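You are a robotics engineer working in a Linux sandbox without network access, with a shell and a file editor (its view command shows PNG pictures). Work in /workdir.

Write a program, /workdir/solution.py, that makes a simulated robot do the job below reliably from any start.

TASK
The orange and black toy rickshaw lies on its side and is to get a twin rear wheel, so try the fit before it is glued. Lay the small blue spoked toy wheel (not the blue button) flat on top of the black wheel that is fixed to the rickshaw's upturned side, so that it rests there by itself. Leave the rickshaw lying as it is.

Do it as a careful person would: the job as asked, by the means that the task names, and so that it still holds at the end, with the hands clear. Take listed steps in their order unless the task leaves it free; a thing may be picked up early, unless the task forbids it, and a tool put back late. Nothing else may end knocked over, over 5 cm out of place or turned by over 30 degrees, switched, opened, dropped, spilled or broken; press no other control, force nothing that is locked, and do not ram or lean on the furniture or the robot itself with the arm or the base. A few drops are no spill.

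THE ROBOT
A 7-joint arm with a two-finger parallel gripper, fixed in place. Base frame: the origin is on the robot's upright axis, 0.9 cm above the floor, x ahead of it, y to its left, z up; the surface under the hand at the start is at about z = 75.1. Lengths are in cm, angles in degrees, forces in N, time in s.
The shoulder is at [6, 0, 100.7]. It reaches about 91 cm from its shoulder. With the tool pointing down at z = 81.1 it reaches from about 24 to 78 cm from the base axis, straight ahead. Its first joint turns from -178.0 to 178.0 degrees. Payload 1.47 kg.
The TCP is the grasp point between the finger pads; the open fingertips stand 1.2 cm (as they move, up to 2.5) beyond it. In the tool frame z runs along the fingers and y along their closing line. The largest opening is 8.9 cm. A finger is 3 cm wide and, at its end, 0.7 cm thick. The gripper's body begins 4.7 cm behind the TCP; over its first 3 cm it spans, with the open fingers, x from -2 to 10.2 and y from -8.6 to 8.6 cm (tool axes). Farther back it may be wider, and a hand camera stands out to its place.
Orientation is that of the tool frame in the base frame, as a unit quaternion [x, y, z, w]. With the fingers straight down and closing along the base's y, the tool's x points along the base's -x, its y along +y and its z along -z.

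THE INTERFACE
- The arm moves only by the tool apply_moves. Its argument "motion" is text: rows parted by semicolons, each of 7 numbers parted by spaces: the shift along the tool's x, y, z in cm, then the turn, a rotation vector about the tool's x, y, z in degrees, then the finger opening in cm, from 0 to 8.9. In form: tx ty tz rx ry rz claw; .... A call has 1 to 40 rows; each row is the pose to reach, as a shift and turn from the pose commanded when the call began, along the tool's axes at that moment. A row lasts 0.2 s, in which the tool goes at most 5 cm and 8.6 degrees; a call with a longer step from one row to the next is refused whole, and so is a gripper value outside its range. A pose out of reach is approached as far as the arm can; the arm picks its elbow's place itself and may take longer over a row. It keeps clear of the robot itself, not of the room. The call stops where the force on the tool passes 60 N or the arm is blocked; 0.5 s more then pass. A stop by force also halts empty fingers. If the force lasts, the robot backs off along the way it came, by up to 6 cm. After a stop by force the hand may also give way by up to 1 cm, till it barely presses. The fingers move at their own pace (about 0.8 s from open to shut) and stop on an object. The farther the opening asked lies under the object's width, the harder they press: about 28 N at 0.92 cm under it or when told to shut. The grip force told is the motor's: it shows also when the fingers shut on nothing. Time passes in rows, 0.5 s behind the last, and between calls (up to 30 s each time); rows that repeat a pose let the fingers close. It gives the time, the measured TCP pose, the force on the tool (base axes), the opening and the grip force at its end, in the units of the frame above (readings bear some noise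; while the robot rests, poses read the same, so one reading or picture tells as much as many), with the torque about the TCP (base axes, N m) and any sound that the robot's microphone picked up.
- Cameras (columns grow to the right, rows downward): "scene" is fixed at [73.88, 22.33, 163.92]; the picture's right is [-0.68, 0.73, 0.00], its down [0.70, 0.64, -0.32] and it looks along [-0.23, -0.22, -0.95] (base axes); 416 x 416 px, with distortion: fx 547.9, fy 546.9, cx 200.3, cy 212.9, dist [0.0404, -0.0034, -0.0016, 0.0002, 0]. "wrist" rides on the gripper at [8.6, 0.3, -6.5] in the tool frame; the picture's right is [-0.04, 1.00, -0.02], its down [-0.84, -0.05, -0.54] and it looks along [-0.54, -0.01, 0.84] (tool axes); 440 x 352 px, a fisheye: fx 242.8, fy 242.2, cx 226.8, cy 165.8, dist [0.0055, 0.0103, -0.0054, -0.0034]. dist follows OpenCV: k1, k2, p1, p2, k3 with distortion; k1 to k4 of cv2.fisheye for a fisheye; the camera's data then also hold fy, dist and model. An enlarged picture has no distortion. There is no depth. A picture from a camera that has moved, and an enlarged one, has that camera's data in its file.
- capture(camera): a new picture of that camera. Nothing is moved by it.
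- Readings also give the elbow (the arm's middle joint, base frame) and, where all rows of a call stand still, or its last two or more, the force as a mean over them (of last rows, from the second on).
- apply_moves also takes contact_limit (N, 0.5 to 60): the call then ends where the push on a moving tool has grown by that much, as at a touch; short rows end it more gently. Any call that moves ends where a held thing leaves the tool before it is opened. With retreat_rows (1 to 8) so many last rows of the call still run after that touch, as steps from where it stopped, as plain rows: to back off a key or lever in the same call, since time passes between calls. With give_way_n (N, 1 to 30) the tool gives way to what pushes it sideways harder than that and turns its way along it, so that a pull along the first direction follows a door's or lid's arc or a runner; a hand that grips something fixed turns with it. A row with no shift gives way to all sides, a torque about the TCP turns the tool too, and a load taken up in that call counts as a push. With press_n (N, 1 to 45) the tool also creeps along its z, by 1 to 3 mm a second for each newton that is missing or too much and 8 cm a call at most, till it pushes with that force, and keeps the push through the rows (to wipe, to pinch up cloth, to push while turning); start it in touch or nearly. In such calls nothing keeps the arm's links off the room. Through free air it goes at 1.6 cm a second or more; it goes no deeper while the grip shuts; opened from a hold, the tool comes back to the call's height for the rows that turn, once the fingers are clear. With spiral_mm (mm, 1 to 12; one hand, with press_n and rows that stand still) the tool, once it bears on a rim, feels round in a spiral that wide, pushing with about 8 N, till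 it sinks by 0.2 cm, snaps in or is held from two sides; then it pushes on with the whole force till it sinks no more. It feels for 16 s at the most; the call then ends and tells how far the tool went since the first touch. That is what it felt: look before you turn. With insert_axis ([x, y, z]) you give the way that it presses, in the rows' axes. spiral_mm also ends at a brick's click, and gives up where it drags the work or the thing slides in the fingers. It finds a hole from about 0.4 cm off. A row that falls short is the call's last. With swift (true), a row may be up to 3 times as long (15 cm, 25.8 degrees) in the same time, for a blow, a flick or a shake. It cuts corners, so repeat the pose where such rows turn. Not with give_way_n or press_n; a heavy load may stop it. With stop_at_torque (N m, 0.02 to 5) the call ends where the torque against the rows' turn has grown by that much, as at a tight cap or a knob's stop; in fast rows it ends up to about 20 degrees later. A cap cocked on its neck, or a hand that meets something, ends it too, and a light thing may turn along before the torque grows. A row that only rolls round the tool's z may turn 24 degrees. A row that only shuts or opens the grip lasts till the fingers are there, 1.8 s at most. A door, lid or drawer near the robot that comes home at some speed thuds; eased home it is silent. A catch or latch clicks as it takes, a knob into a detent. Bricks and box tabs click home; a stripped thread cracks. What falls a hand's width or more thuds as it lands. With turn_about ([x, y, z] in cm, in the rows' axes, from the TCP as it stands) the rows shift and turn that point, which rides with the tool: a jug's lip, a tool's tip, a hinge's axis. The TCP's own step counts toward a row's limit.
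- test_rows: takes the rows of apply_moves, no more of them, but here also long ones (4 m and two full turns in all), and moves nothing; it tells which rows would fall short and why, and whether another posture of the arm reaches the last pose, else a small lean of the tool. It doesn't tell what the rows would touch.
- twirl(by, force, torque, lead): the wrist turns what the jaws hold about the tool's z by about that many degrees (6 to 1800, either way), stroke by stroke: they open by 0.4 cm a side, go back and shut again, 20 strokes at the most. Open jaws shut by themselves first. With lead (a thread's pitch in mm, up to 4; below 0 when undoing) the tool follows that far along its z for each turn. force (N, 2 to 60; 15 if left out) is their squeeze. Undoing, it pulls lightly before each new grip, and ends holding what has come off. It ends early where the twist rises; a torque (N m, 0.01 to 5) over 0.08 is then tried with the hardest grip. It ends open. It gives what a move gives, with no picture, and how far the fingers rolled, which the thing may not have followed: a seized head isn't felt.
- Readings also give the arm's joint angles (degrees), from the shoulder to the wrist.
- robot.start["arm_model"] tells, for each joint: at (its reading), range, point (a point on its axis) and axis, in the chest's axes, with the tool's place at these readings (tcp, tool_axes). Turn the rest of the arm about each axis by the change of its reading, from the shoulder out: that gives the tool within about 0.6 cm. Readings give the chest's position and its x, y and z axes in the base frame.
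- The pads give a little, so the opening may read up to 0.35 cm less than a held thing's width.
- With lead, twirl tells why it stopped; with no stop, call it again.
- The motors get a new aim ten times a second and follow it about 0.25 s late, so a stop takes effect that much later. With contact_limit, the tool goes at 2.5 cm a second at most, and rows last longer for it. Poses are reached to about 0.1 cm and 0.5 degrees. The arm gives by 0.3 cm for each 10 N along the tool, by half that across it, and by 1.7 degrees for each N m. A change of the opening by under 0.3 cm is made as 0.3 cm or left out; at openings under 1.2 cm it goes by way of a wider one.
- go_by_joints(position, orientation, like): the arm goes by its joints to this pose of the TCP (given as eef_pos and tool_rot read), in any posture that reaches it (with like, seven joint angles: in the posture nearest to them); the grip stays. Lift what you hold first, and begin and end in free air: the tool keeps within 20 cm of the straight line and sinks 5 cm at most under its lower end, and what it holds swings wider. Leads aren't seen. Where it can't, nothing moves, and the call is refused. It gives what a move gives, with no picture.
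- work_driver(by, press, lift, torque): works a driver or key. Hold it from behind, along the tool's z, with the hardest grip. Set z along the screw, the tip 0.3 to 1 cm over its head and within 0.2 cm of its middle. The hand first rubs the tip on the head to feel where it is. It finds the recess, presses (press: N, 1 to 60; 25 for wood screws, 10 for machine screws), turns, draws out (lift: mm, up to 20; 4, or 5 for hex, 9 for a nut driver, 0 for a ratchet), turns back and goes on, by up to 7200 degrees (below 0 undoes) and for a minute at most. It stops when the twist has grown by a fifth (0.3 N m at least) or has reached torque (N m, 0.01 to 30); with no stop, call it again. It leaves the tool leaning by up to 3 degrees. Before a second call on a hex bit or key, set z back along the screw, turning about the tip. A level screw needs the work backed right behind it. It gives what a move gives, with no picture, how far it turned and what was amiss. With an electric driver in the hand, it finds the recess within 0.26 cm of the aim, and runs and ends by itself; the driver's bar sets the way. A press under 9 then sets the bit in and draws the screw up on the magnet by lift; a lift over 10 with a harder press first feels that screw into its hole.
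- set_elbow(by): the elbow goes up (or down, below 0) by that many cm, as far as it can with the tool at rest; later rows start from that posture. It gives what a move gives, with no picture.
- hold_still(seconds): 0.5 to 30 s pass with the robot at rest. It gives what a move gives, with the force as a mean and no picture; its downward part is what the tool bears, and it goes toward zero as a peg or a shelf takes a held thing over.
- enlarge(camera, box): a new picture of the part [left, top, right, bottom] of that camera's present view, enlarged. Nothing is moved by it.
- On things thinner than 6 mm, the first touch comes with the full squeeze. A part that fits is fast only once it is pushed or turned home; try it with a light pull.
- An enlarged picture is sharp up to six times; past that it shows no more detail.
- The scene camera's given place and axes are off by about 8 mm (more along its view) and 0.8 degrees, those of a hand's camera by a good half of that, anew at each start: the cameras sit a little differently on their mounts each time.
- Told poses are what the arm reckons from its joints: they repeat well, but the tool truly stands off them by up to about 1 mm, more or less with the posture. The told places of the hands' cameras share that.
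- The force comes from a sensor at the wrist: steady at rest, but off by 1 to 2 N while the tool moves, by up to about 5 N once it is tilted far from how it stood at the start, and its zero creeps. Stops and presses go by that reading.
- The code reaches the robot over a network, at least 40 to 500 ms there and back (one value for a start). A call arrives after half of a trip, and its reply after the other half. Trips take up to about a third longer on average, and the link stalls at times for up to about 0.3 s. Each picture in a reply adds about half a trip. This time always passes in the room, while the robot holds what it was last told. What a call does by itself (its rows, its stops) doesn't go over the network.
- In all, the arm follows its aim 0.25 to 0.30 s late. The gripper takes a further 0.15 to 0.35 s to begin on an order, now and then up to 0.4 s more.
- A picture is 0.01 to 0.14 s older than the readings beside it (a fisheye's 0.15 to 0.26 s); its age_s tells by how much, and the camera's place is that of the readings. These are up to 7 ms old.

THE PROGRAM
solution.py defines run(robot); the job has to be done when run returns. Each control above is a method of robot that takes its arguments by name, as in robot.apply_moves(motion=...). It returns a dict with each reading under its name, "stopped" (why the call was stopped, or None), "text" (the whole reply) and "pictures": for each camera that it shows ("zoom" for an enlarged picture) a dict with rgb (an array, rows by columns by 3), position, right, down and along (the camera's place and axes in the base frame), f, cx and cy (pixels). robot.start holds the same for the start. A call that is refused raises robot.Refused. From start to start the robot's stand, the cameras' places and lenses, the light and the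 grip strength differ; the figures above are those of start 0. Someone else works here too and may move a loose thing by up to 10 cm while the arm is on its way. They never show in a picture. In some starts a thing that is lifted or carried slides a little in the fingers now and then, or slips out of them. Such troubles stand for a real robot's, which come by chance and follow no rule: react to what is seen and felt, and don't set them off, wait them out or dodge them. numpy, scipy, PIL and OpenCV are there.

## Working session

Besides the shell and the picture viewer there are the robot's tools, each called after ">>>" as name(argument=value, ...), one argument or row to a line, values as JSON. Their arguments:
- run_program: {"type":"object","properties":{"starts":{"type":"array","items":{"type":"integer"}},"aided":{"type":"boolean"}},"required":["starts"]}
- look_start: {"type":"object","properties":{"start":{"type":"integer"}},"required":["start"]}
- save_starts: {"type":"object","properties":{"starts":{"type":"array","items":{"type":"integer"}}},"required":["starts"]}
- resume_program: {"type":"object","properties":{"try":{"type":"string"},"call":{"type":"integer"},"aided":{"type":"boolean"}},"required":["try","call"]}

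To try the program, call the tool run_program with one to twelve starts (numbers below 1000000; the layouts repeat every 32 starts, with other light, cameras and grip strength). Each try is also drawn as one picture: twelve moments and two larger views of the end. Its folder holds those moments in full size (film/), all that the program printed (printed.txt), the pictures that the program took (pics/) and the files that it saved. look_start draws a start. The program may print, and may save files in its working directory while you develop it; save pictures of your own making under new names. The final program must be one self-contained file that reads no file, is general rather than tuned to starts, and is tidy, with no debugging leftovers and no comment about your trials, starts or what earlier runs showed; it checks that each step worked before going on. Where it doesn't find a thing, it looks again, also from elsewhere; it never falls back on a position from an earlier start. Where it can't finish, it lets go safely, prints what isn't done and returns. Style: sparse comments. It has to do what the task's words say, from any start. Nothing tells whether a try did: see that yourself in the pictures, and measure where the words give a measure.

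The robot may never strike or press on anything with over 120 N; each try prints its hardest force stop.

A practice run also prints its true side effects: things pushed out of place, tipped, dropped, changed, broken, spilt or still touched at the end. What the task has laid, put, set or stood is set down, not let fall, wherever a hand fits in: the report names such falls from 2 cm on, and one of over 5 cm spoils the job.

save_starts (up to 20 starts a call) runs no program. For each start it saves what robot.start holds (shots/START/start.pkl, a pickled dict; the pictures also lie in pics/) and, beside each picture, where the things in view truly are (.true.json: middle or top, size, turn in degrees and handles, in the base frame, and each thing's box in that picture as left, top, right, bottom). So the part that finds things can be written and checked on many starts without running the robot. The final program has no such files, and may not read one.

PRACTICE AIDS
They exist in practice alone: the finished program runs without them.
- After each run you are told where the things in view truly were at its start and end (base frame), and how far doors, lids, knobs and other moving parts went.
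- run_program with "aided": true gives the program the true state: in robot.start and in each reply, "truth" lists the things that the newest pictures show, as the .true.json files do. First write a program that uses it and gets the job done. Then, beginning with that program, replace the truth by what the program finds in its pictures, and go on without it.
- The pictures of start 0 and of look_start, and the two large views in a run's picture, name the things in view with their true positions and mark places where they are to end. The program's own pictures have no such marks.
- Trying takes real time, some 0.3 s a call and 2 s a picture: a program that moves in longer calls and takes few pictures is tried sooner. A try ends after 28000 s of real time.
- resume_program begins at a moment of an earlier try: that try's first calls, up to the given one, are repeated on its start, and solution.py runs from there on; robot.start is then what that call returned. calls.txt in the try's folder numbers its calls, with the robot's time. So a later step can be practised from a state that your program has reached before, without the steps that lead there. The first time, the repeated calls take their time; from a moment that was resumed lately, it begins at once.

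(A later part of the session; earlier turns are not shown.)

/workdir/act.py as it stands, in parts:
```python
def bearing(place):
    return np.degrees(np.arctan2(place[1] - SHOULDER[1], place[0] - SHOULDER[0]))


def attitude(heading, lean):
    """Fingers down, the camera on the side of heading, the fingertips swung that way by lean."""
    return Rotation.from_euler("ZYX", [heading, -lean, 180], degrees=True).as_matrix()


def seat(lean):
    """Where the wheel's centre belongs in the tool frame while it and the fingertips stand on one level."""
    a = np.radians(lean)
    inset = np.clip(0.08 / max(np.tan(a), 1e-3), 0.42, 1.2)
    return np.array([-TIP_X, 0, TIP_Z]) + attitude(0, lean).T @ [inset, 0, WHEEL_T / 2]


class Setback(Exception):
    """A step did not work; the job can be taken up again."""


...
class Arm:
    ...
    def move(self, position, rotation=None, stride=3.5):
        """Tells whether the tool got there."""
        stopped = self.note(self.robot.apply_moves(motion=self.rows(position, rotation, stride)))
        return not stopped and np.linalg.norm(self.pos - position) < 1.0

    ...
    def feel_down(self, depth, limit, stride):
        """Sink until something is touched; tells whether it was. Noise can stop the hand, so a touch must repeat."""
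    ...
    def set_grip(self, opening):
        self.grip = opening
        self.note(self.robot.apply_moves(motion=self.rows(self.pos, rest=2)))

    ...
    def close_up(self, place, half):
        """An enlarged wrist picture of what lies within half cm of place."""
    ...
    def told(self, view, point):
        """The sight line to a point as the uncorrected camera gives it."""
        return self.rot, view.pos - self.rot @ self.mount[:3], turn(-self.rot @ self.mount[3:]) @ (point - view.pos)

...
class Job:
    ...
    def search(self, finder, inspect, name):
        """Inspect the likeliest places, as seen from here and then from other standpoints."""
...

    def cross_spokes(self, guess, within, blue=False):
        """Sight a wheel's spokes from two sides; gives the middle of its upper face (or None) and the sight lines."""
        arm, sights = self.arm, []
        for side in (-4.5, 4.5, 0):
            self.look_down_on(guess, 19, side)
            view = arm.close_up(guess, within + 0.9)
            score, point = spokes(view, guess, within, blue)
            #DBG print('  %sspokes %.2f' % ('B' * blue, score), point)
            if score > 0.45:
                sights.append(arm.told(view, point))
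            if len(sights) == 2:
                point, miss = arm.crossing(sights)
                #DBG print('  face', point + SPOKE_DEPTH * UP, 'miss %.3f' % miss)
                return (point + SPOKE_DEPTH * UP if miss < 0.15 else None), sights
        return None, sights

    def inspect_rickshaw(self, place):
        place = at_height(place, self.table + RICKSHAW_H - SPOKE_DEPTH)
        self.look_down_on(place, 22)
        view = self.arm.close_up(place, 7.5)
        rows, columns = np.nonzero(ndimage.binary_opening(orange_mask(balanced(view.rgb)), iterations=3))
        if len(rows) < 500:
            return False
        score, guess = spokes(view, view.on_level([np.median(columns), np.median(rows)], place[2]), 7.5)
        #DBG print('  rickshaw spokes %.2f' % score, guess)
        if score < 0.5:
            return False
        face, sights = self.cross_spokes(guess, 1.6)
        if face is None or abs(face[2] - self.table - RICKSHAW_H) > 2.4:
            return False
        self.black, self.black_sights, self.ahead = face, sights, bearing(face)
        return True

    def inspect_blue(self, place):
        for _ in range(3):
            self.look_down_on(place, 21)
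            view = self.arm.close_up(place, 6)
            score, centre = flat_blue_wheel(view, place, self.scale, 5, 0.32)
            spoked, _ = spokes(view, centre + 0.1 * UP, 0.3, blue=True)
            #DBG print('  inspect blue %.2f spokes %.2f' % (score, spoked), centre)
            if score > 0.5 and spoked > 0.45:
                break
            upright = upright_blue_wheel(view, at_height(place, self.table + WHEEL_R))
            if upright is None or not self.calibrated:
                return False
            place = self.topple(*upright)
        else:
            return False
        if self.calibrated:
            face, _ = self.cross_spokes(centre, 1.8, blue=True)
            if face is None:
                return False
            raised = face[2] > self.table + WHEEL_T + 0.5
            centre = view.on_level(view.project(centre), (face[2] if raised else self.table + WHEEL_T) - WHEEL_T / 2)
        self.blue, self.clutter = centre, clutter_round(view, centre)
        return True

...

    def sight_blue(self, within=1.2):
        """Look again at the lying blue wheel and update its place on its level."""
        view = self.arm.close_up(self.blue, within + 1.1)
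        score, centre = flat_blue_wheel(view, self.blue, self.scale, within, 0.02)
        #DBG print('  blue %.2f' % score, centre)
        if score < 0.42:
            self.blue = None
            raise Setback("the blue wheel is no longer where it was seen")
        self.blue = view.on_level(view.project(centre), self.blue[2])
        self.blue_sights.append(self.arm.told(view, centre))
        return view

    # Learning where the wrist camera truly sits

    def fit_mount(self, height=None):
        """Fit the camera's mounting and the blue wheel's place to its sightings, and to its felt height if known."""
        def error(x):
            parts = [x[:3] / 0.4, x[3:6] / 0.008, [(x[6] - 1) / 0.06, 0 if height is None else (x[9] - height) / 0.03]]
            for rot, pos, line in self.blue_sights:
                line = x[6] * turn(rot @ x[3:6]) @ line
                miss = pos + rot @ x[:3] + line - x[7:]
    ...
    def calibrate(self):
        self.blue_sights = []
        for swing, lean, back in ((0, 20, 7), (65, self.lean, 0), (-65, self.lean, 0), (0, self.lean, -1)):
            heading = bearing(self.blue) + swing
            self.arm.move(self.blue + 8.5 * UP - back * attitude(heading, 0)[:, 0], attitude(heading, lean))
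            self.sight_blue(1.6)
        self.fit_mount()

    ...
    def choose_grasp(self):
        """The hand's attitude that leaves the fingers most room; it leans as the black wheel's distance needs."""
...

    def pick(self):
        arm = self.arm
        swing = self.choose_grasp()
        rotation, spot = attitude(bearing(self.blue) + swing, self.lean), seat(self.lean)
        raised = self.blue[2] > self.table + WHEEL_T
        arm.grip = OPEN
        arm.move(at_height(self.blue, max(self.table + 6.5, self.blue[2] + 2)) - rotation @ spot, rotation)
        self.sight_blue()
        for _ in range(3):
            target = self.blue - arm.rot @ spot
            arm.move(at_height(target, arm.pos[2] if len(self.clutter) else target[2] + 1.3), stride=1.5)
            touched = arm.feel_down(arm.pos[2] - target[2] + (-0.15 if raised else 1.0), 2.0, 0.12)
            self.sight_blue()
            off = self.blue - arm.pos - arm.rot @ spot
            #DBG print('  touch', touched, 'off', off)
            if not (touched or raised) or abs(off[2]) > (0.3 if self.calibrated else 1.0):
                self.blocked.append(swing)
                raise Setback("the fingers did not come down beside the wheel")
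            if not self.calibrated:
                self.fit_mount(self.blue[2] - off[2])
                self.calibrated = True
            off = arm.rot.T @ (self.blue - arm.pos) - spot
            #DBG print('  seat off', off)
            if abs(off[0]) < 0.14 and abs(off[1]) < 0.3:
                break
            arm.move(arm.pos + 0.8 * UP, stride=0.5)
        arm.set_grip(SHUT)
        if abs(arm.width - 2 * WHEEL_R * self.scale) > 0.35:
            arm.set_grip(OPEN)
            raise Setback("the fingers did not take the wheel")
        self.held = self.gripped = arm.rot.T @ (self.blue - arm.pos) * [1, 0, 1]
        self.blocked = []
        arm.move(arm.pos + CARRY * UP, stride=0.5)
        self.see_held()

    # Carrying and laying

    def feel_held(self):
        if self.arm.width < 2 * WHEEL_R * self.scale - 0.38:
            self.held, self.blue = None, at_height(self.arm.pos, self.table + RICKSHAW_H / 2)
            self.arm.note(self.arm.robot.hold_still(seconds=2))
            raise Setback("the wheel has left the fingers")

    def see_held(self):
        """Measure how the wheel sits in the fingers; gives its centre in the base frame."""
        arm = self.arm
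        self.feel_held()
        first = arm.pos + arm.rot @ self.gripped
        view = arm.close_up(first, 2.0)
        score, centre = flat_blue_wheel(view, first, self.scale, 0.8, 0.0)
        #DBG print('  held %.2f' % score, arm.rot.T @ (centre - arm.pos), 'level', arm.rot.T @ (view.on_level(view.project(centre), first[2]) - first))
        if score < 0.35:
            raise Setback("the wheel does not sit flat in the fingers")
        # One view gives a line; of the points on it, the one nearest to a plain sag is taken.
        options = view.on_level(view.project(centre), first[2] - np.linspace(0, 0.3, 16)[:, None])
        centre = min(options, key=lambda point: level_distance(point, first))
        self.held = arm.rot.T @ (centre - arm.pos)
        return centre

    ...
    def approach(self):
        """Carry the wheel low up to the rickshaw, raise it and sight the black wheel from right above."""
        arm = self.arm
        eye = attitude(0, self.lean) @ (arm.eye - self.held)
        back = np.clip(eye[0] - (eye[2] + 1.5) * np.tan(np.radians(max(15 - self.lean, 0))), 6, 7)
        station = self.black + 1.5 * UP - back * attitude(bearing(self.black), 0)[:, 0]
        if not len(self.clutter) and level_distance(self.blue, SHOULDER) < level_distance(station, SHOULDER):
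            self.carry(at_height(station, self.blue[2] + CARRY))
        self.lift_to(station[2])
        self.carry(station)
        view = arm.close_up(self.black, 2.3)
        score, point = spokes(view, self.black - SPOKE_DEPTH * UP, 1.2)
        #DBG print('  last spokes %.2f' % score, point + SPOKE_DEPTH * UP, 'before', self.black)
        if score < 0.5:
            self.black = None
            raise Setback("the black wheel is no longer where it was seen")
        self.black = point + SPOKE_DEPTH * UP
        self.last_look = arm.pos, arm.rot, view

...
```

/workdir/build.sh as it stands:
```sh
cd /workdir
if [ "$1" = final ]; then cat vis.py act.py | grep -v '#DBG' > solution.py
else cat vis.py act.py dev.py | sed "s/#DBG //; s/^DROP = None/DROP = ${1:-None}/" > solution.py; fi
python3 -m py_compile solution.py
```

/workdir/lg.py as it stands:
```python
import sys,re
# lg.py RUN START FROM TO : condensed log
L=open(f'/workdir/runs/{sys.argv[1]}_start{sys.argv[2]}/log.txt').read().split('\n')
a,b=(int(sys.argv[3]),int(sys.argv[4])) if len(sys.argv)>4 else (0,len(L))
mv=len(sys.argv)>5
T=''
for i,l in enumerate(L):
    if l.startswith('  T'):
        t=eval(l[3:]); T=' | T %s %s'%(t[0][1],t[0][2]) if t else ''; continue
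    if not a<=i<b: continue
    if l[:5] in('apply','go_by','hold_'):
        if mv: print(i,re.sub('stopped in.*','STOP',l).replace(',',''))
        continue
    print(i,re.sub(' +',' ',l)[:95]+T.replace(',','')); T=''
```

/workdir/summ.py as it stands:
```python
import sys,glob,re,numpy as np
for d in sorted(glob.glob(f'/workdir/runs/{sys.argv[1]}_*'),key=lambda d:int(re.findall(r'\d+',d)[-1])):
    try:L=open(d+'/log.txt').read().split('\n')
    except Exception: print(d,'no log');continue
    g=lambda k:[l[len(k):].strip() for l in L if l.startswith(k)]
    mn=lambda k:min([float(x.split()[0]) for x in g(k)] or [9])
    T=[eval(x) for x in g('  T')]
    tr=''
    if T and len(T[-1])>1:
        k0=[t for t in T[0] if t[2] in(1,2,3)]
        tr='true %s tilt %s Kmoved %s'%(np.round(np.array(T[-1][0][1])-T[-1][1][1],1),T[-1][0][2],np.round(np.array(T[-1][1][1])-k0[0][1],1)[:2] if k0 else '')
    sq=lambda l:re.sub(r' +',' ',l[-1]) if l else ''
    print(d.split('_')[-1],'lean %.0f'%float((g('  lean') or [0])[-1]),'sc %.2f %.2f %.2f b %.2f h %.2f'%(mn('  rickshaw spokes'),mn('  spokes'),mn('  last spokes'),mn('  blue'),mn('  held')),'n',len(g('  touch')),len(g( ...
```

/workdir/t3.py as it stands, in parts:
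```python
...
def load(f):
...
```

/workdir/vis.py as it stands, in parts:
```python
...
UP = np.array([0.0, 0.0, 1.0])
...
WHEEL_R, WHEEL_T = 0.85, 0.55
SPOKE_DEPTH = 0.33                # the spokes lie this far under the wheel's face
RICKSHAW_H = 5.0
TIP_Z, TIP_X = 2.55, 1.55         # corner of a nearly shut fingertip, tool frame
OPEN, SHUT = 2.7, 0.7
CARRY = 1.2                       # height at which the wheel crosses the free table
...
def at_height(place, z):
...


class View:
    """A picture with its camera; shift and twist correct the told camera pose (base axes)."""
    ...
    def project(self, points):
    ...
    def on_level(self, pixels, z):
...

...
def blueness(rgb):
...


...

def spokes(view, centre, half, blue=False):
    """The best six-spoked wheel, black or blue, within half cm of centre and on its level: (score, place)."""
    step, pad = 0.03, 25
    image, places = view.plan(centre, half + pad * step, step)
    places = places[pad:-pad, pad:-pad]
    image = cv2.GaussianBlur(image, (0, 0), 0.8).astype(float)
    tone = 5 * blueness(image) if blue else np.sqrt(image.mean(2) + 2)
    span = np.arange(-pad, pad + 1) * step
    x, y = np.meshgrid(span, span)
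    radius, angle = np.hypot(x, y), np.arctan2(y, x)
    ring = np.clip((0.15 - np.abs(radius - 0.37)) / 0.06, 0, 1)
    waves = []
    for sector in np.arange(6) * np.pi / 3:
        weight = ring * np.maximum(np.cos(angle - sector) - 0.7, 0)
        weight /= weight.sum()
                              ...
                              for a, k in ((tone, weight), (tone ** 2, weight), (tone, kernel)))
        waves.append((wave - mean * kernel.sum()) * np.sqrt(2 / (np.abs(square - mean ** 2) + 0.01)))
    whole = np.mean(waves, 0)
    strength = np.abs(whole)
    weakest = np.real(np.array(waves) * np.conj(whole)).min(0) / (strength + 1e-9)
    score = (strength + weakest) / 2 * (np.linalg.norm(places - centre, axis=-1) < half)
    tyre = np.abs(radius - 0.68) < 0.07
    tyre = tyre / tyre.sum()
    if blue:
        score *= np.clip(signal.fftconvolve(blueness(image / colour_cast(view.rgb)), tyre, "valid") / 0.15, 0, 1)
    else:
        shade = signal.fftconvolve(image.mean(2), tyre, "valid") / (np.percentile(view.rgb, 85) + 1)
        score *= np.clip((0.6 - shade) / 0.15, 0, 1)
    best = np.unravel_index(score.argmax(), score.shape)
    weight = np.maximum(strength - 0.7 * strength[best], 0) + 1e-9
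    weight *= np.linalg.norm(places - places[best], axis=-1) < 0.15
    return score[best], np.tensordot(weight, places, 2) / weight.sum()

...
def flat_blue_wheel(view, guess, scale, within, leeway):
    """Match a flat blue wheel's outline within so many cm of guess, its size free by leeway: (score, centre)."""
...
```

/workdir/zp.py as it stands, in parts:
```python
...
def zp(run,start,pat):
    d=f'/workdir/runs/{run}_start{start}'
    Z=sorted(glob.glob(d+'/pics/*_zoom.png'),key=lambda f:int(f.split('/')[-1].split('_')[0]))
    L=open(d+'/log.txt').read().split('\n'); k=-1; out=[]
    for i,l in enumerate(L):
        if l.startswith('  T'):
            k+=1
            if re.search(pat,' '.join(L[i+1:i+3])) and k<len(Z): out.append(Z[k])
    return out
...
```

View /workdir/pics/m.png

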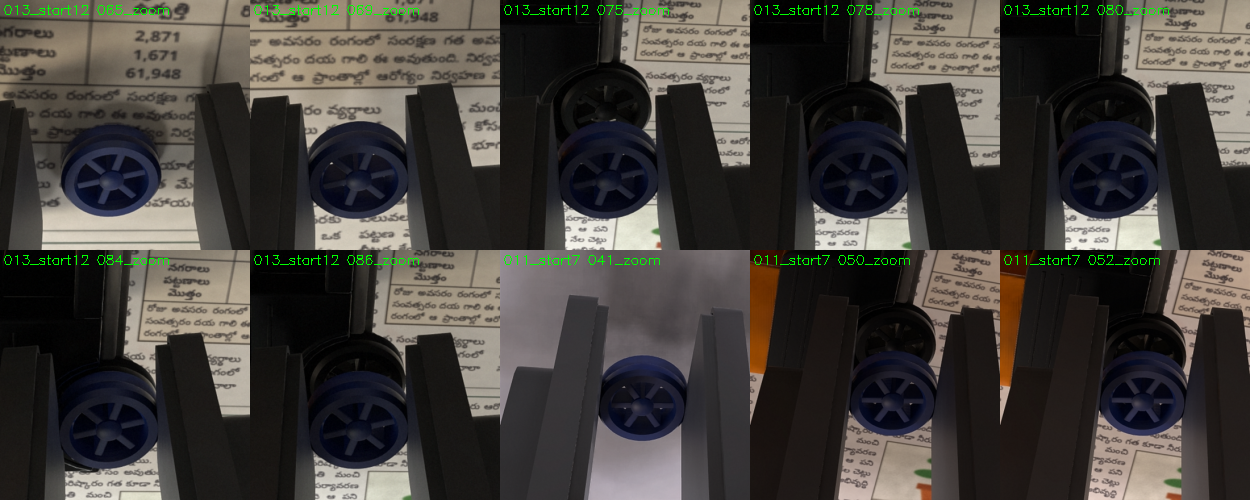

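```bash
cd /workdir && cat > t8.py <<'E'
import glob,re,json,sys,numpy as np,cv2
src=open('vis.py').read()
src=src.replace("tone = 5 * blueness(image) if blue else np.sqrt(image.mean(2) + 2)","tone = TONE(image)").replace("score *= np.clip(signal.fftconvolve(blueness","_ = np.clip(signal.fftconvolve(blueness")
exec(src); exec(open('act.py').read().split('class Setback')[0])
np.set_printoptions(precision=2,suppress=True,linewidth=200)
tones={'lum':lambda i:np.sqrt(i.mean(2)+2),'B':lambda i:np.sqrt(i[...,2]+2),'G':lambda i:np.sqrt(i[...,:2].mean(2)+2)}
R={k:[] for k in ['outl',*tones]}
num=lambda s:np.array(s.split(),float)
for d in sorted(glob.glob('runs/01[123]_*')):
    Z=sorted(glob.glob(d+'/pics/*_zoom.png'))
    L=open(d+'/log.txt').read().split('\n'); k=-1; high=False
    if sum(l.startswith('  T') for l in L)!=len(Z): continue
    rows={k:[] for k in R}
    for l in L:
        if l[:5] in('apply','go_by'): pos=np.array(eval(re.search(r'\[[^]]*\]',l).group()))
        if l.startswith('  T'): k+=1; T=eval(l[3:])
        if l.startswith('  lean'): lean=float(l.split()[1]); high=False
        if l.startswith('  mount'): m=re.findall(r'\[([^]]*)\]',l); sh,tw=num(m[0]),np.radians(num(m[1])); sc=float(re.search(r'scale (\S+)',l).group(1))
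        if l.startswith('  last spokes'): high=True; berr=num(re.findall(r'\[([^]]*)\]',l)[0])-T[1][1]-[0,0,0.275]
        if l.startswith('  held') and high:
            rot=attitude(bearing(pos),lean); j=json.load(open(Z[k][:-4]+'.json')); j['rgb']=cv2.imread(Z[k])[...,::-1]
            v=View(j,rot@sh,rot@tw); g=np.array(T[0][1]); A=attitude(bearing(pos),0)[:,:2].T
            s,c=flat_blue_wheel(v,g,sc,0.8,0.0); rows['outl'].append([s,*(A@(v.on_level(v.project(c),g[2])-g))])
            for n,TONE in tones.items():
                s,c=spokes(v,g+0.1*UP,0.6,True); rows[n].append([s,*(A@(c-g))])
    if rows['outl']:
        print(d[5:].ljust(12),'%2.0f'%lean,*['| %s %.2f x %+.2f ±%.2f'%(n,np.min(np.array(r)[:,0]),np.mean(np.array(r)[:,1]),np.std(np.array(r)[:,1])) for n,r in rows.items()])
        for n in R: R[n]+=rows[n]
for n,r in R.items(): r=np.array(r); print(n,r.mean(0),r.std(0))
E
python3 t8.py
```

```text
011_start0   15 | outl 0.45 x +0.02 ±0.03 | lum 0.43 x -0.06 ±0.03 | B 0.45 x -0.05 ±0.03 | G 0.41 x -0.07 ±0.03
011_start1   16 | outl 0.65 x -0.00 ±0.04 | lum 0.55 x -0.08 ±0.06 | B 0.61 x -0.08 ±0.06 | G 0.52 x -0.09 ±0.06
011_start3    4 | outl 0.56 x -0.02 ±0.01 | lum 0.70 x -0.10 ±0.02 | B 0.73 x -0.10 ±0.02 | G 0.68 x -0.11 ±0.02
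011_start7    7 | outl 0.57 x +0.05 ±0.05 | lum 0.76 x -0.07 ±0.02 | B 0.79 x -0.07 ±0.02 | G 0.75 x -0.08 ±0.02
012_start10   4 | outl 0.47 x +0.08 ±0.06 | lum 0.70 x -0.04 ±0.01 | B 0.66 x -0.03 ±0.01 | G 0.71 x -0.04 ±0.01
012_start11   4 | outl 0.41 x +0.27 ±0.33 | lum 0.80 x -0.02 ±0.03 | B 0.83 x -0.02 ±0.03 | G 0.79 x -0.03 ±0.03
012_start3    4 | outl 0.46 x -0.01 ±0.03 | lum 0.68 x -0.09 ±0.03 | B 0.71 x -0.08 ±0.04 | G 0.66 x -0.09 ±0.03
012_start4    4 | outl 0.48 x -0.01 ±0.06 | lum 0.75 x -0.10 ±0.04 | B 0.75 x -0.09 ±0.04 | G 0.74 x -0.10 ±0.04
012_start5    4 | outl 0.43 x +0.02 ±0.04 | lum 0.71 x -0.06 ±0.04 | B 0.72 x -0.06 ±0.04 | G 0.70 x -0.06 ±0.04
012_start6    4 | outl 0.50 x +0.08 ±0.05 | lum 0.78 x -0.02 ±0.01 | B 0.74 x -0.01 ±0.01 | G 0.79 x -0.02 ±0.01
012_start8    4 | outl 0.47 x +0.05 ±0.04 | lum 0.77 x -0.02 ±0.05 | B 0.78 x -0.02 ±0.05 | G 0.76 x -0.03 ±0.05
013_start12   4 | outl 0.44 x -0.06 ±0.08 | lum 0.76 x -0.10 ±0.04 | B 0.70 x -0.09 ±0.04 | G 0.78 x -0.10 ±0.04
013_start13   4 | outl 0.49 x +0.00 ±0.04 | lum 0.74 x -0.08 ±0.04 | B 0.75 x -0.08 ±0.04 | G 0.74 x -0.09 ±0.04
013_start14   4 | outl 0.50 x +0.06 ±0.04 | lum 0.66 x -0.04 ±0.05 | B 0.67 x -0.03 ±0.05 | G 0.65 x -0.04 ±0.05
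013_start15   4 | outl 0.50 x +0.06 ±0.07 | lum 0.70 x -0.01 ±0.07 | B 0.54 x -0.00 ±0.08 | G 0.76 x -0.01 ±0.08
013_start16   4 | outl 0.39 x +0.03 ±0.28 | lum 0.80 x -0.07 ±0.05 | B 0.81 x -0.06 ±0.05 | G 0.79 x -0.07 ±0.05
013_start17   8 | outl 0.41 x +0.17 ±0.29 | lum 0.60 x -0.09 ±0.05 | B 0.62 x -0.08 ±0.05 | G 0.58 x -0.10 ±0.05
013_start18   4 | outl 0.46 x +0.09 ±0.02 | lum 0.68 x -0.00 ±0.01 | B 0.71 x +0.00 ±0.01 | G 0.67 x -0.00 ±0.01
outl [0.52 0.04 0.  ] [0.07 0.16 0.08]
lum [ 0.77 -0.06  0.  ] [0.1  0.05 0.07]
B [ 0.75 -0.05  0.  ] [0.1  0.05 0.07]
G [ 0.77 -0.07  0.  ] [0.11 0.05 0.07]
```

```bash
cd /workdir && python3 lg.py 013 15 46 85 | cut -c1-110; python3 - <<'E'
s=open('act.py').read()
def rep(a,b):
    global s
    assert s.count(a)==1,(s.count(a),a)
    s=s.replace(a,b)
def between(a,b,new):
    global s
    s=s[:s.index(a)]+new+s[s.index(b):]
rep("def cross_spokes(self, guess, within, blue=False)","def cross_spokes(self, guess, within, colour)")
rep("spokes(view, guess, within, blue)","spokes(view, guess, within, colour)")
rep("'B' * blue","'B' * (colour == 'blue')")
rep("place[2]), 7.5)",'place[2]), 7.5, "black")')
rep("self.cross_spokes(guess, 1.6)",'self.cross_spokes(guess, 1.6, "black")')
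rep("SPOKE_DEPTH * UP, 1.2)",'SPOKE_DEPTH * UP, 1.2, "black")')
s=s.replace("blue=True",'"blue"')
between("    def sight_blue(self","    # Learning where",'''    def sight_blue(self, within):
        """Look again at the lying blue wheel; gives its place on its level."""
        view = self.arm.close_up(self.blue, within + 1.1)
        score, centre = flat_blue_wheel(view, self.blue, self.scale, within, 0.04)
        #DBG print('  blue %.2f' % score, centre)
        if score < 0.55:
            raise Setback("the blue wheel is no longer where it was seen")
        self.blue_sights.append(self.arm.told(view, centre))
        return view.on_level(view.project(centre), self.blue[2])

''')
rep("self.sight_blue(1.6)","self.sight_blue(2.5)")
between("    def pick(self","    # Carrying and laying",'''    def pick(self):
        arm = self.arm
        swing = self.choose_grasp()
        rotation, spot = attitude(bearing(self.blue) + swing, self.lean), seat(self.lean)
        raised = self.blue[2] > self.table + WHEEL_T
        arm.grip = OPEN
        arm.move(at_height(self.blue, max(self.table + 6.5, self.blue[2] + 2)) - rotation @ spot, rotation)
        if not len(self.clutter):
            self.blue = self.sight_blue(1.2)
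        for _ in range(3):
            target = self.blue - arm.rot @ spot
            arm.move(at_height(target, arm.pos[2] if len(self.clutter) else target[2] + 1.5), stride=1.5)
            touched = arm.feel_down(arm.pos[2] - target[2] + (-0.15 if raised else 1.2), 2.0, 0.12)
            off = self.blue - arm.pos - arm.rot @ spot
            #DBG print('  touch', touched, 'off', off)
            if not (touched or raised) or abs(off[2]) > (0.3 if self.calibrated else 1.2):
                self.blocked.append(swing)
                raise Setback("the fingers did not come down beside the wheel")
            if not self.calibrated:
                self.fit_mount(self.blue[2] - off[2])
            off = arm.rot.T @ (self.blue - arm.pos) - spot
            #DBG print('  seat off', off)
            if abs(off[0]) < 0.14 and abs(off[1]) < 0.3:
                break
            arm.move(arm.pos + 0.8 * UP, stride=0.5)
        arm.set_grip(SHUT)
        if abs(arm.width - 2 * WHEEL_R * self.scale) > 0.35:
            arm.set_grip(OPEN)
            raise Setback("the fingers did not take the wheel")
        self.held = self.gripped = arm.rot.T @ (self.blue - arm.pos) * [1, 0, 1]
        self.calibrated, self.blocked = True, []
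        arm.move(arm.pos + CARRY * UP, stride=0.5)
        self.see_held()

''')
rep('''        score, centre = flat_blue_wheel(view, first, self.scale, 0.8, 0.0)
''','''        score, hub = spokes(view, first + SPOKE_TOP * UP, 0.6)
        centre = hub - SPOKE_TOP * UP
        #DBG print('  hub %.2f' % score)
        if score < 0.4:
            score, centre = flat_blue_wheel(view, first, self.scale, 0.8, 0.0)
''')
open('act.py','w').write(s)
s=open('vis.py').read()
rep('''SPOKE_DEPTH = 0.33                # the spokes lie this far under the wheel's face
''','''SPOKE_DEPTH = 0.33                # from above, the spokes show this far under the wheel's face
SPOKE_TOP = 0.18                  # aslant, in the fingers, they show this far over its centre
''')
rep('''def spokes(view, centre, half, blue=False):
    """The best six-spoked wheel, black or blue, within half cm of centre and on its level: (score, place)."""''','''def spokes(view, centre, half, colour=None):
    """The best six-spoked wheel (black, blue or any) within half cm of centre and on its level: (score, place)."""''')
rep("if blue else",'if colour == "blue" else')
rep('''    if blue:
''','''    if colour == "blue":
''')
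rep('''    else:
        shade =''','''    elif colour == "black":
        shade =''')
open('vis.py','w').write(s)
E
sed -i "s/h %.2f'%/h %.2f hub %.2f'%/; s/mn('  held'))/mn('  held'),float((g('  hub') or [9])[-1]))/" summ.py
sh build.sh "(31.5,36)"
```

```text
47  last spokes 0.86 [77.1 5.89 80.36] before [77.12 5.91 80.36] | T [70.6 5.4 81.8] 0
48 Inject drop at 36.1
51 Trying again: the wheel has left the fingers.
52  lean 4.0
56  inspect blue 0.40 spokes 0.02 [69.98 4.95 67.21] | T [72.1 5.5 76.2] 90
59  inspect blue 0.44 spokes 0.05 [72.24 5.06 65.59] | T [72.1 5.5 76.2] 90
66  inspect blue 0.90 spokes 0.87 [70.96 5.1 75.3 ] | T [71.0 5.1 75.6] 0
69  Bspokes 0.90 [71. 5.03 75.3 ] | T [71.0 5.1 75.6] 0
72  Bspokes 0.90 [71. 5.09 75.3 ] | T [71.0 5.1 75.6] 0
73  face [71. 5.06 75.76] miss 0.000
76  blue 0.87 [70.97 5.1 75.6 ] | T [71.0 5.1 75.6] 0
81  blue 0.75 [71.04 5.07 75.58] | T [71.0 5.1 75.6] 0
82  touch True off [ 0.13 -0.02 -0.08]
83  seat off [0.12 0.03 0.09]
```

>>> run_program(
  starts=[20,21,22,23,24,25,26],
  aided=true,
)

```text
start 20: the program ran to its end; ended at 112 s after 81 calls; force stops 0; side effects: none; picture: runs/014_start20/film.png
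truly, at the start (base frame, cm): toy wheel middle [46.5, 2.0, 76.6], turned -93.0 degrees; toy wheel middle [76.5, -2.1, 81.1], turned -83.0 degrees; glue gun trigger middle [58.7, -29.0, 78.4], slid to -0.0 (shut 0.0, open 1.4); toy wheel middle [68.2, -10.1, 76.6], turned -93.0 degrees; glue gun middle [60.4, -27.5, 78.6], turned 4.0 degrees; red paint jar middle [67.7, -20.8, 78.3], turned -121.0 degrees; toy wheel middle [69.5, -8.6, 76.7], turned -68.0 degrees; yellow paint jar middle [66.7, -23.9, 78.3], turned -153.0 degrees; toy wheel middle [70.5, -10.4, 76.7], turned -44.0 degrees; orange paint jar middle [71.0, -20.5, 78.3], turned -128.0 degrees; blue paint jar middle [70.0, -23.5, 78.3], turned -163.0 degrees; glue gun stand middle [66.6, -29.7, 79.3], turned to 0.0 degrees (shut 0.0, open 80.0); green paint jar middle [73.1, -23.0, 78.3], turned -155.0 degrees; newspaper middle [75.4, -1.4, 76.4], its own corners [[64.9, 16.7, 78.7], [59.5, -16.9, 77.0], [86.7, -20.5, 76.4], [91.3, 14.0, 76.8]], 100% lying open; yellow paint jar cap middle [75.0, -20.2, 77.0], turned -93.0 degrees; clay saucer middle [68.6, -31.9, 77.0], turned -93.0 degrees
truly, at the end (base frame, cm): toy wheel middle [76.3, -2.4, 81.6], turned -21.0 degrees; toy wheel middle [76.3, -2.3, 81.1], turned -82.0 degrees; toy wheel middle [69.5, -8.9, 76.7], turned -68.0 degrees; toy wheel middle [70.5, -10.6, 76.7], turned -43.0 degrees; toy wheel middle [68.2, -10.4, 76.7], turned -93.0 degrees; toy rickshaw middle [79.7, 0.0, 78.9], turned -5.0 degrees; newspaper middle [75.2, -1.6, 76.4], its own corners [[64.5, 16.3, 78.7], [59.6, -17.3, 77.0], [86.9, -20.5, 76.4], [90.9, 14.1, 76.8]], 100% lying open; orange paint jar middle [71.0, -20.5, 78.3], turned -128.0 degrees; red paint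 jar middle [67.7, -20.8, 78.3], turned -121.0 degrees; yellow paint jar cap middle [75.1, -20.3, 77.0], turned -94.0 degrees; green paint jar middle [73.1, -23.0, 78.3], turned -155.0 degrees; blue paint jar middle [70.0, -23.5, 78.3], turned -163.0 degrees; yellow paint jar middle [66.7, -23.9, 78.3], turned -153.0 degrees; orange paint jar cap middle [77.5, -22.1, 77.0], turned -93.0 degrees; blue paint jar cap middle [80.5, -23.4, 77.0], turned -93.0 degrees; green paint jar cap middle [77.7, -25.2, 77.0], turned -93.0 degrees
truly, parts that move: glue gun trigger slides from 0 (shut) to 14 (open) mm: -0 at the start, -0 to -0 on the way, -0 at the end; glue gun stand turns from 0 (shut) to 80 (open) degrees: 0 at the start, 0 to 0 on the way, 0 at the end
Inject drop at 34.4
Trying again: the wheel has left the fingers.
  result [ 0.09 -0.1   0.2 ] alike 1.00
Done: the blue wheel rests on the rickshaw's black wheel.

start 21: the program ran to its end; ended at 142 s after 92 calls; force stops 0; side effects: none; picture: runs/014_start21/film.png
truly, at the start (base frame, cm): toy wheel middle [48.0, 8.3, 75.9], turned -89.0 degrees; toy wheel middle [78.3, 6.7, 80.5], turned -79.0 degrees; toy wheel middle [70.7, -2.0, 76.0], turned -89.0 degrees; toy wheel middle [71.9, -0.3, 76.0], turned -64.0 degrees; sponge middle [53.1, 51.0, 77.3]; toy wheel middle [73.0, -2.0, 76.0], turned -39.0 degrees
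truly, at the end (base frame, cm): toy wheel middle [78.6, 7.3, 81.0], turned -94.0 degrees; toy wheel middle [78.5, 7.3, 80.4], turned -83.0 degrees; toy wheel middle [72.0, -0.4, 76.0], turned -64.0 degrees; toy rickshaw middle [82.0, 9.4, 78.2], turned -6.0 degrees; toy wheel middle [73.2, -2.1, 76.0], turned -39.0 degrees; toy wheel middle [70.9, -2.1, 76.0], turned -88.0 degrees; newspaper middle [77.2, 7.3, 75.7], its own corners [[65.1, 24.3, 78.0], [62.9, -9.6, 76.3], [90.3, -10.7, 75.7], [91.6, 24.2, 76.1]], 100% lying open; orange paint jar middle [74.4, -12.1, 77.6], turned -124.0 degrees; red paint jar middle [71.1, -12.6, 77.6], turned -117.0 degrees; yellow paint jar cap middle [78.5, -11.5, 76.3], turned -92.0 degrees; green paint jar middle [76.7, -14.4, 77.6], turned -151.0 degrees; blue paint jar middle [73.6, -15.2, 77.6], turned -159.0 degrees; orange paint jar cap middle [81.0, -13.1, 76.3], turned -89.0 degrees; yellow paint jar middle [70.4, -15.8, 77.6], turned -149.0 degrees; blue paint jar cap middle [84.1, -14.2, 76.3], turned -89.0 degrees; green paint jar cap middle [81.5, -16.1, 76.3], turned -89.0 degrees
truly, parts that move: glue gun trigger slides from 0 (shut) to 14 (open) mm: -0 at the start, -0 to -0 on the way, -0 at the end; glue gun stand turns from 0 (shut) to 80 (open) degrees: 0 at the start, 0 to 0 on the way, 0 at the end
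Inject drop at 32.6
Trying again: the wheel has left the fingers.
Trying again: the fingers did not come down beside the wheel.
  result [0.06 0.02 0.07] alike 1.00
Done: the blue wheel rests on the rickshaw's black wheel.

start 22: the program ran to its end; ended at 221 s after 137 calls; force stops 0; side effects: none; picture: runs/014_start22/film.png
truly, at the start (base frame, cm): toy wheel middle [48.4, 8.8, 75.3], turned -92.0 degrees; toy wheel middle [78.5, 5.6, 79.8], turned -82.0 degrees; glue gun middle [63.3, -20.3, 77.3], turned 6.0 degrees; glue gun trigger middle [61.7, -21.8, 77.1], slid to -0.0 (shut 0.0, open 1.4); rear axle middle [56.9, -41.2, 76.2], turned to 0.0 degrees (shut 0.0, open 360.0); toy truck middle [57.5, -44.7, 77.5], turned -80.0 degrees; front axle middle [58.1, -47.8, 76.2], turned to 0.0 degrees (shut 0.0, open 360.0); glue gun stand middle [69.6, -22.3, 78.0], turned to 0.0 degrees (shut 0.0, open 80.0); glue gun cord middle [59.4, -48.8, 75.7]; yellow paint jar middle [69.5, -16.4, 76.9], turned -152.0 degrees; clay saucer middle [71.6, -24.4, 75.7], turned -92.0 degrees; red paint jar middle [70.3, -13.3, 76.9], turned -120.0 degrees; blue paint jar middle [72.7, -16.0, 76.9], turned -162.0 degrees; ceramic tile middle [71.5, -44.4, 75.4], turned -97.0 degrees; clay pot middle [59.6, -58.6, 78.5], turned -92.0 degrees; orange paint jar middle [73.7, -12.9, 76.9], turned -127.0 degrees
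truly, at the end (base frame, cm): toy wheel middle [78.9, 5.9, 80.3], turned -115.0 degrees; toy wheel middle [78.9, 5.8, 79.8], turned -78.0 degrees; toy wheel middle [72.4, -1.4, 75.3], turned -65.0 degrees; toy wheel middle [73.5, -3.1, 75.3], turned -39.0 degrees; toy wheel middle [71.2, -3.1, 75.3], turned -89.0 degrees; toy rickshaw middle [82.1, 8.2, 77.6], turned -2.0 degrees; newspaper middle [77.7, 6.3, 75.1], its own corners [[65.7, 23.4, 77.3], [63.2, -10.5, 75.6], [90.7, -11.7, 75.1], [92.3, 23.1, 75.4]], 100% lying open; orange paint jar middle [73.7, -12.9, 76.9], turned -127.0 degrees; red paint jar middle [70.3, -13.3, 76.9], turned -120.0 degrees; yellow paint jar cap middle [77.7, -12.6, 75.7], turned -96.0 degrees; green paint jar middle [75.8, -15.3, 76.9], turned -154.0 degrees; blue paint jar middle [72.7, -16.0, 76.9], turned -162.0 degrees; orange paint jar cap middle [80.1, -14.3, 75.7], turned -91.0 degrees; yellow paint jar middle [69.5, -16.4, 76.9], turned -152.0 degrees; blue paint jar cap middle [83.2, -15.5, 75.7], turned -92.0 degrees; green paint jar cap middle [80.5, -17.4, 75.7], turned -92.0 degrees
truly, parts that move: glue gun trigger slides from 0 (shut) to 14 (open) mm: -0 at the start, -0 to -0 on the way, -0 at the end; rear axle turns from 0 (shut) to 360 (open) degrees: 0 at the start, 0 to 0 on the way, 0 at the end; front axle turns from 0 (shut) to 360 (open) degrees: 0 at the start, 0 to 0 on the way, 0 at the end; glue gun stand turns from 0 (shut) to 80 (open) degrees: 0 at the start, 0 to 0 on the way, 0 at the end
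Inject drop at 33.1
Trying again: the wheel has left the fingers.
Trying again: the fingers did not come down beside the wheel.
Trying again: the wheel does not sit flat in the fingers.
Trying again: the wheel has left the fingers.
  result [0.04 0.1  0.17] alike 1.00
Done: the blue wheel rests on the rickshaw's black wheel.

start 23: the program ran to its end; ended at 123 s after 95 calls; force stops 0; side effects: none; picture: runs/014_start23/film.png
truly, at the start (base frame, cm): toy wheel middle [46.6, 8.1, 75.8], turned -85.0 degrees; toy wheel middle [76.9, 8.2, 80.3], turned -76.0 degrees; toy wheel middle [69.8, -0.9, 75.8], turned -85.0 degrees; toy wheel middle [70.9, 0.8, 75.8], turned -60.0 degrees; toy wheel middle [72.1, -0.8, 75.8], turned -36.0 degrees; red paint jar middle [70.8, -11.5, 77.4], turned -113.0 degrees; newspaper middle [75.7, 8.7, 75.6], its own corners [[62.9, 25.2, 77.9], [62.1, -8.8, 76.2], [89.6, -8.6, 75.6], [89.4, 26.2, 76.0]], 100% lying open; toy rickshaw middle [80.0, 10.8, 78.1], turned 2.0 degrees; glue gun trigger middle [63.1, -20.9, 77.6], slid to -0.0 (shut 0.0, open 1.4); yellow paint jar middle [70.2, -14.7, 77.4], turned -145.0 degrees; orange paint jar middle [74.1, -10.8, 77.4], turned -120.0 degrees; glue gun middle [64.5, -19.1, 77.8], turned 12.0 degrees; blue paint jar middle [73.4, -13.9, 77.4], turned -155.0 degrees; sponge middle [49.1, 40.5, 77.2]; glue gun stand middle [71.0, -20.5, 78.5], turned to 0.0 degrees (shut 0.0, open 80.0); green paint jar middle [76.4, -12.9, 77.4], turned -147.0 degrees
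truly, at the end (base frame, cm): toy wheel middle [76.8, 8.2, 80.8], turned -93.0 degrees; toy wheel middle [76.9, 8.2, 80.3], turned -77.0 degrees; toy wheel middle [70.7, 1.1, 75.8], turned -62.0 degrees; toy wheel middle [71.9, -0.6, 75.8], turned -37.0 degrees; toy rickshaw middle [80.1, 10.8, 78.1], turned 0.0 degrees; newspaper middle [75.8, 8.9, 75.6], its own corners [[63.4, 25.7, 77.8], [61.7, -8.3, 76.2], [89.1, -8.9, 75.6], [89.9, 26.0, 76.0]], 100% lying open; orange paint jar middle [74.1, -10.8, 77.4], turned -120.0 degrees; red paint jar middle [70.8, -11.5, 77.4], turned -113.0 degrees; yellow paint jar cap middle [77.7, -9.9, 76.2], turned -78.0 degrees; green paint jar middle [76.4, -12.9, 77.4], turned -147.0 degrees; blue paint jar middle [73.4, -13.9, 77.4], turned -155.0 degrees; orange paint jar cap middle [80.6, -11.5, 76.2], turned -85.0 degrees; yellow paint jar middle [70.2, -14.7, 77.4], turned -145.0 degrees; blue paint jar cap middle [83.8, -12.4, 76.2], turned -85.0 degrees; green paint jar cap middle [81.3, -14.5, 76.2], turned -85.0 degrees; red paint jar cap middle [78.5, -16.6, 76.2], turned -85.0 degrees
truly, parts that move: glue gun trigger slides from 0 (shut) to 14 (open) mm: -0 at the start, -0 to -0 on the way, -0 at the end; glue gun stand turns from 0 (shut) to 80 (open) degrees: 0 at the start, 0 to 0 on the way, 0 at the end
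Trying again: the wheel has left the fingers.
Inject drop at 36.0
Trying again: the wheel has left the fingers.
  result [-0.04  0.03 -0.03] alike 1.00
Done: the blue wheel rests on the rickshaw's black wheel.

start 24: the program ran to its end; ended at 207 s after 130 calls; force stops 0; side effects: none; picture: runs/014_start24/film.png
truly, at the start (base frame, cm): toy wheel middle [45.5, 8.4, 77.2], turned -90.0 degrees; toy wheel middle [75.6, 6.1, 81.7], turned -80.0 degrees; sponge middle [46.1, 46.5, 78.6]; toy wheel middle [69.1, -0.8, 77.2], turned -65.0 degrees; toy wheel middle [67.9, -2.4, 77.2], turned -90.0 degrees; wooden plaque middle [60.3, 41.7, 77.5], turned -51.0 degrees; newspaper middle [74.5, 6.7, 77.0], its own corners [[63.0, 24.1, 79.3], [59.6, -9.7, 77.6], [87.0, -11.7, 77.0], [89.5, 23.1, 77.4]], 100% lying open; toy wheel middle [70.2, -2.5, 77.2], turned -40.0 degrees; toy rickshaw middle [78.9, 8.4, 79.5], turned -2.0 degrees; red paint jar middle [68.0, -13.1, 78.8], turned -118.0 degrees
truly, at the end (base frame, cm): toy wheel middle [76.8, 7.4, 82.2], turned -51.0 degrees; toy wheel middle [76.9, 7.3, 81.7], turned -83.0 degrees; toy wheel middle [69.3, -0.6, 77.2], turned -65.0 degrees; toy wheel middle [70.4, -2.3, 77.2], turned -40.0 degrees; toy rickshaw middle [80.3, 9.6, 79.5], turned -5.0 degrees; toy wheel middle [68.1, -2.1, 77.2], turned -90.0 degrees; newspaper middle [74.9, 7.0, 77.0], its own corners [[63.5, 24.5, 79.2], [59.9, -9.3, 77.6], [87.3, -11.5, 77.0], [90.0, 23.3, 77.4]], 100% lying open; orange paint jar middle [71.4, -12.6, 78.8], turned -125.0 degrees; yellow paint jar cap middle [75.4, -12.0, 77.6], turned -92.0 degrees; red paint jar middle [68.0, -13.1, 78.8], turned -118.0 degrees; green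 paint jar middle [73.5, -14.9, 78.8], turned -152.0 degrees; blue paint jar middle [70.5, -15.7, 78.8], turned -160.0 degrees; orange paint jar cap middle [77.9, -13.8, 77.6], turned -90.0 degrees; yellow paint jar middle [67.2, -16.2, 78.8], turned -150.0 degrees; blue paint jar cap middle [81.0, -14.9, 77.6], turned -90.0 degrees; green paint jar cap middle [78.3, -16.8, 77.6], turned -90.0 degrees
truly, parts that move: glue gun trigger slides from 0 (shut) to 14 (open) mm: -0 at the start, -0 to -0 on the way, -0 at the end; glue gun stand turns from 0 (shut) to 80 (open) degrees: 0 at the start, 0 to 0 on the way, 0 at the end
Inject drop at 33.8
Trying again: the wheel has left the fingers.
Trying again: the fingers did not come down beside the wheel.
Trying again: the black wheel is no longer where it was seen.
  result [ 0.    0.03 -0.04] alike 0.99
Done: the blue wheel rests on the rickshaw's black wheel.

start 25: the program ran to its end; ended at 210 s after 168 calls; force stops 0; side effects: spare wheel was dropped, not set down; picture: runs/014_start25/film.png
truly, at the start (base frame, cm): toy wheel middle [49.9, 6.2, 75.6], turned -96.0 degrees; toy wheel middle [79.7, 0.5, 80.1], turned -86.0 degrees; toy wheel middle [71.0, -7.1, 75.6], turned -96.0 degrees; glue gun trigger middle [60.6, -25.4, 77.4], slid to -0.0 (shut 0.0, open 1.4); toy wheel middle [72.4, -5.6, 75.6], turned -71.0 degrees; glue gun middle [62.3, -24.0, 77.5], turned 1.0 degrees; red paint jar middle [69.9, -17.7, 77.2], turned -124.0 degrees; toy wheel middle [73.3, -7.4, 75.6], turned -47.0 degrees; yellow paint jar middle [68.8, -20.7, 77.2], turned -156.0 degrees; orange paint jar middle [73.3, -17.6, 77.2], turned -131.0 degrees; blue paint jar middle [72.1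, -20.5, 77.2], turned -166.0 degrees; glue gun stand middle [68.4, -26.6, 78.3], turned to 0.0 degrees (shut 0.0, open 80.0)
truly, at the end (base frame, cm): toy wheel middle [77.1, 0.6, 75.6], turned -98.0 degrees; toy wheel middle [80.7, 1.3, 80.1], turned -88.0 degrees; toy rickshaw middle [84.3, 3.2, 77.8], turned -10.0 degrees; newspaper middle [79.2, 1.7, 75.4], its own corners [[69.7, 20.3, 77.6], [62.6, -13.0, 75.9], [89.6, -18.0, 75.3], [95.9, 16.3, 75.7]], 100% lying open; toy wheel middle [72.8, -5.2, 75.6], turned -71.0 degrees; toy wheel middle [73.7, -7.1, 75.6], turned -47.0 degrees; toy wheel middle [71.5, -6.7, 75.6], turned -97.0 degrees; orange paint jar middle [73.3, -17.6, 77.2], turned -131.0 degrees; yellow paint jar cap middle [77.4, -17.3, 75.9], turned -99.0 degrees; red paint jar middle [69.9, -17.7, 77.2], turned -124.0 degrees; green paint jar middle [75.2, -20.2, 77.2], turned -158.0 degrees; orange paint jar cap middle [79.6, -19.5, 75.9], turned -96.0 degrees; blue paint jar middle [72.1, -20.5, 77.2], turned -166.0 degrees; blue paint jar cap middle [82.6, -21.0, 75.9], turned -96.0 degrees; yellow paint jar middle [68.8, -20.7, 77.2], turned -156.0 degrees; pink paint jar cap middle [102.6, 1.7, 78.9], turned -115.0 degrees
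truly, parts that move: glue gun trigger slides from 0 (shut) to 14 (open) mm: -0 at the start, -0 to -0 on the way, -0 at the end; glue gun stand turns from 0 (shut) to 80 (open) degrees: 0 at the start, 0 to 0 on the way, 0 at the end
Inject drop at 32.3
Trying again: the wheel has left the fingers.
Trying again: the fingers did not come down beside the wheel.
Trying again: the fingers did not come down beside the wheel.
Trying again: the fingers did not come down beside the wheel.
Trying again: the fingers did not come down beside the wheel.
Trying again: the fingers did not come down beside the wheel.
Trying again: the fingers did not come down beside the wheel.
Trying again: the fingers did not come down beside the wheel.
Trying again: the fingers did not come down beside the wheel.
Trying again: the fingers did not come down beside the wheel.
Not done: the blue wheel is not laid on the black wheel (too many tries failed).

start 26: the program ran to its end; ended at 307 s after 215 calls; force stops 0; side effects: none; picture: runs/014_start26/film.png
truly, at the start (base frame, cm): toy wheel middle [48.7, 1.0, 75.7], turned -95.0 degrees; toy wheel middle [78.5, -4.0, 80.2], turned -85.0 degrees; sponge middle [54.3, 39.8, 77.1]; sanding block middle [53.7, 54.3, 76.9], turned -135.0 degrees; wooden plaque middle [67.0, 33.3, 76.0], turned -117.0 degrees
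truly, at the end (base frame, cm): toy wheel middle [80.8, -3.2, 80.7], turned -17.0 degrees; toy wheel middle [80.8, -3.2, 80.2], turned -92.0 degrees; toy wheel middle [71.7, -9.5, 75.7], turned -71.0 degrees; toy wheel middle [72.5, -11.4, 75.7], turned -46.0 degrees; toy wheel middle [70.4, -10.9, 75.7], turned -96.0 degrees; toy rickshaw middle [84.5, -1.6, 77.9], turned -15.0 degrees; newspaper middle [78.2, -2.8, 75.5], its own corners [[68.8, 15.8, 77.7], [61.4, -17.4, 76.1], [88.4, -22.6, 75.4], [95.0, 11.6, 75.9]], 100% lying open; orange paint jar middle [72.6, -22.2, 77.3], turned -130.0 degrees; yellow paint jar cap middle [76.5, -22.1, 76.1], turned -96.0 degrees; red paint jar middle [69.2, -22.4, 77.3], turned -123.0 degrees; green paint jar middle [74.5, -24.7, 77.3], turned -157.0 degrees; orange paint jar cap middle [78.9, -24.0, 76.1], turned -95.0 degrees; blue paint jar middle [71.4, -25.2, 77.3], turned -165.0 degrees; yellow paint jar middle [68.1, -25.4, 77.3], turned -155.0 degrees; blue paint jar cap middle [81.9, -25.4, 76.1], turned -95.0 degrees; green paint jar cap middle [79.1, -27.0, 76.1], turned -95.0 degrees
truly, parts that move: glue gun trigger slides from 0 (shut) to 14 (open) mm: -0 at the start, -0 to -0 on the way, -0 at the end; glue gun stand turns from 0 (shut) to 80 (open) degrees: 0 at the start, 0 to 0 on the way, 0 at the end
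Inject drop at 34.4
Trying again: the wheel has left the fingers.
Trying again: the black wheel is no longer where it was seen.
  result [0.2  0.06 0.23] alike 0.99
Done: the blue wheel rests on the rickshaw's black wheel.
```

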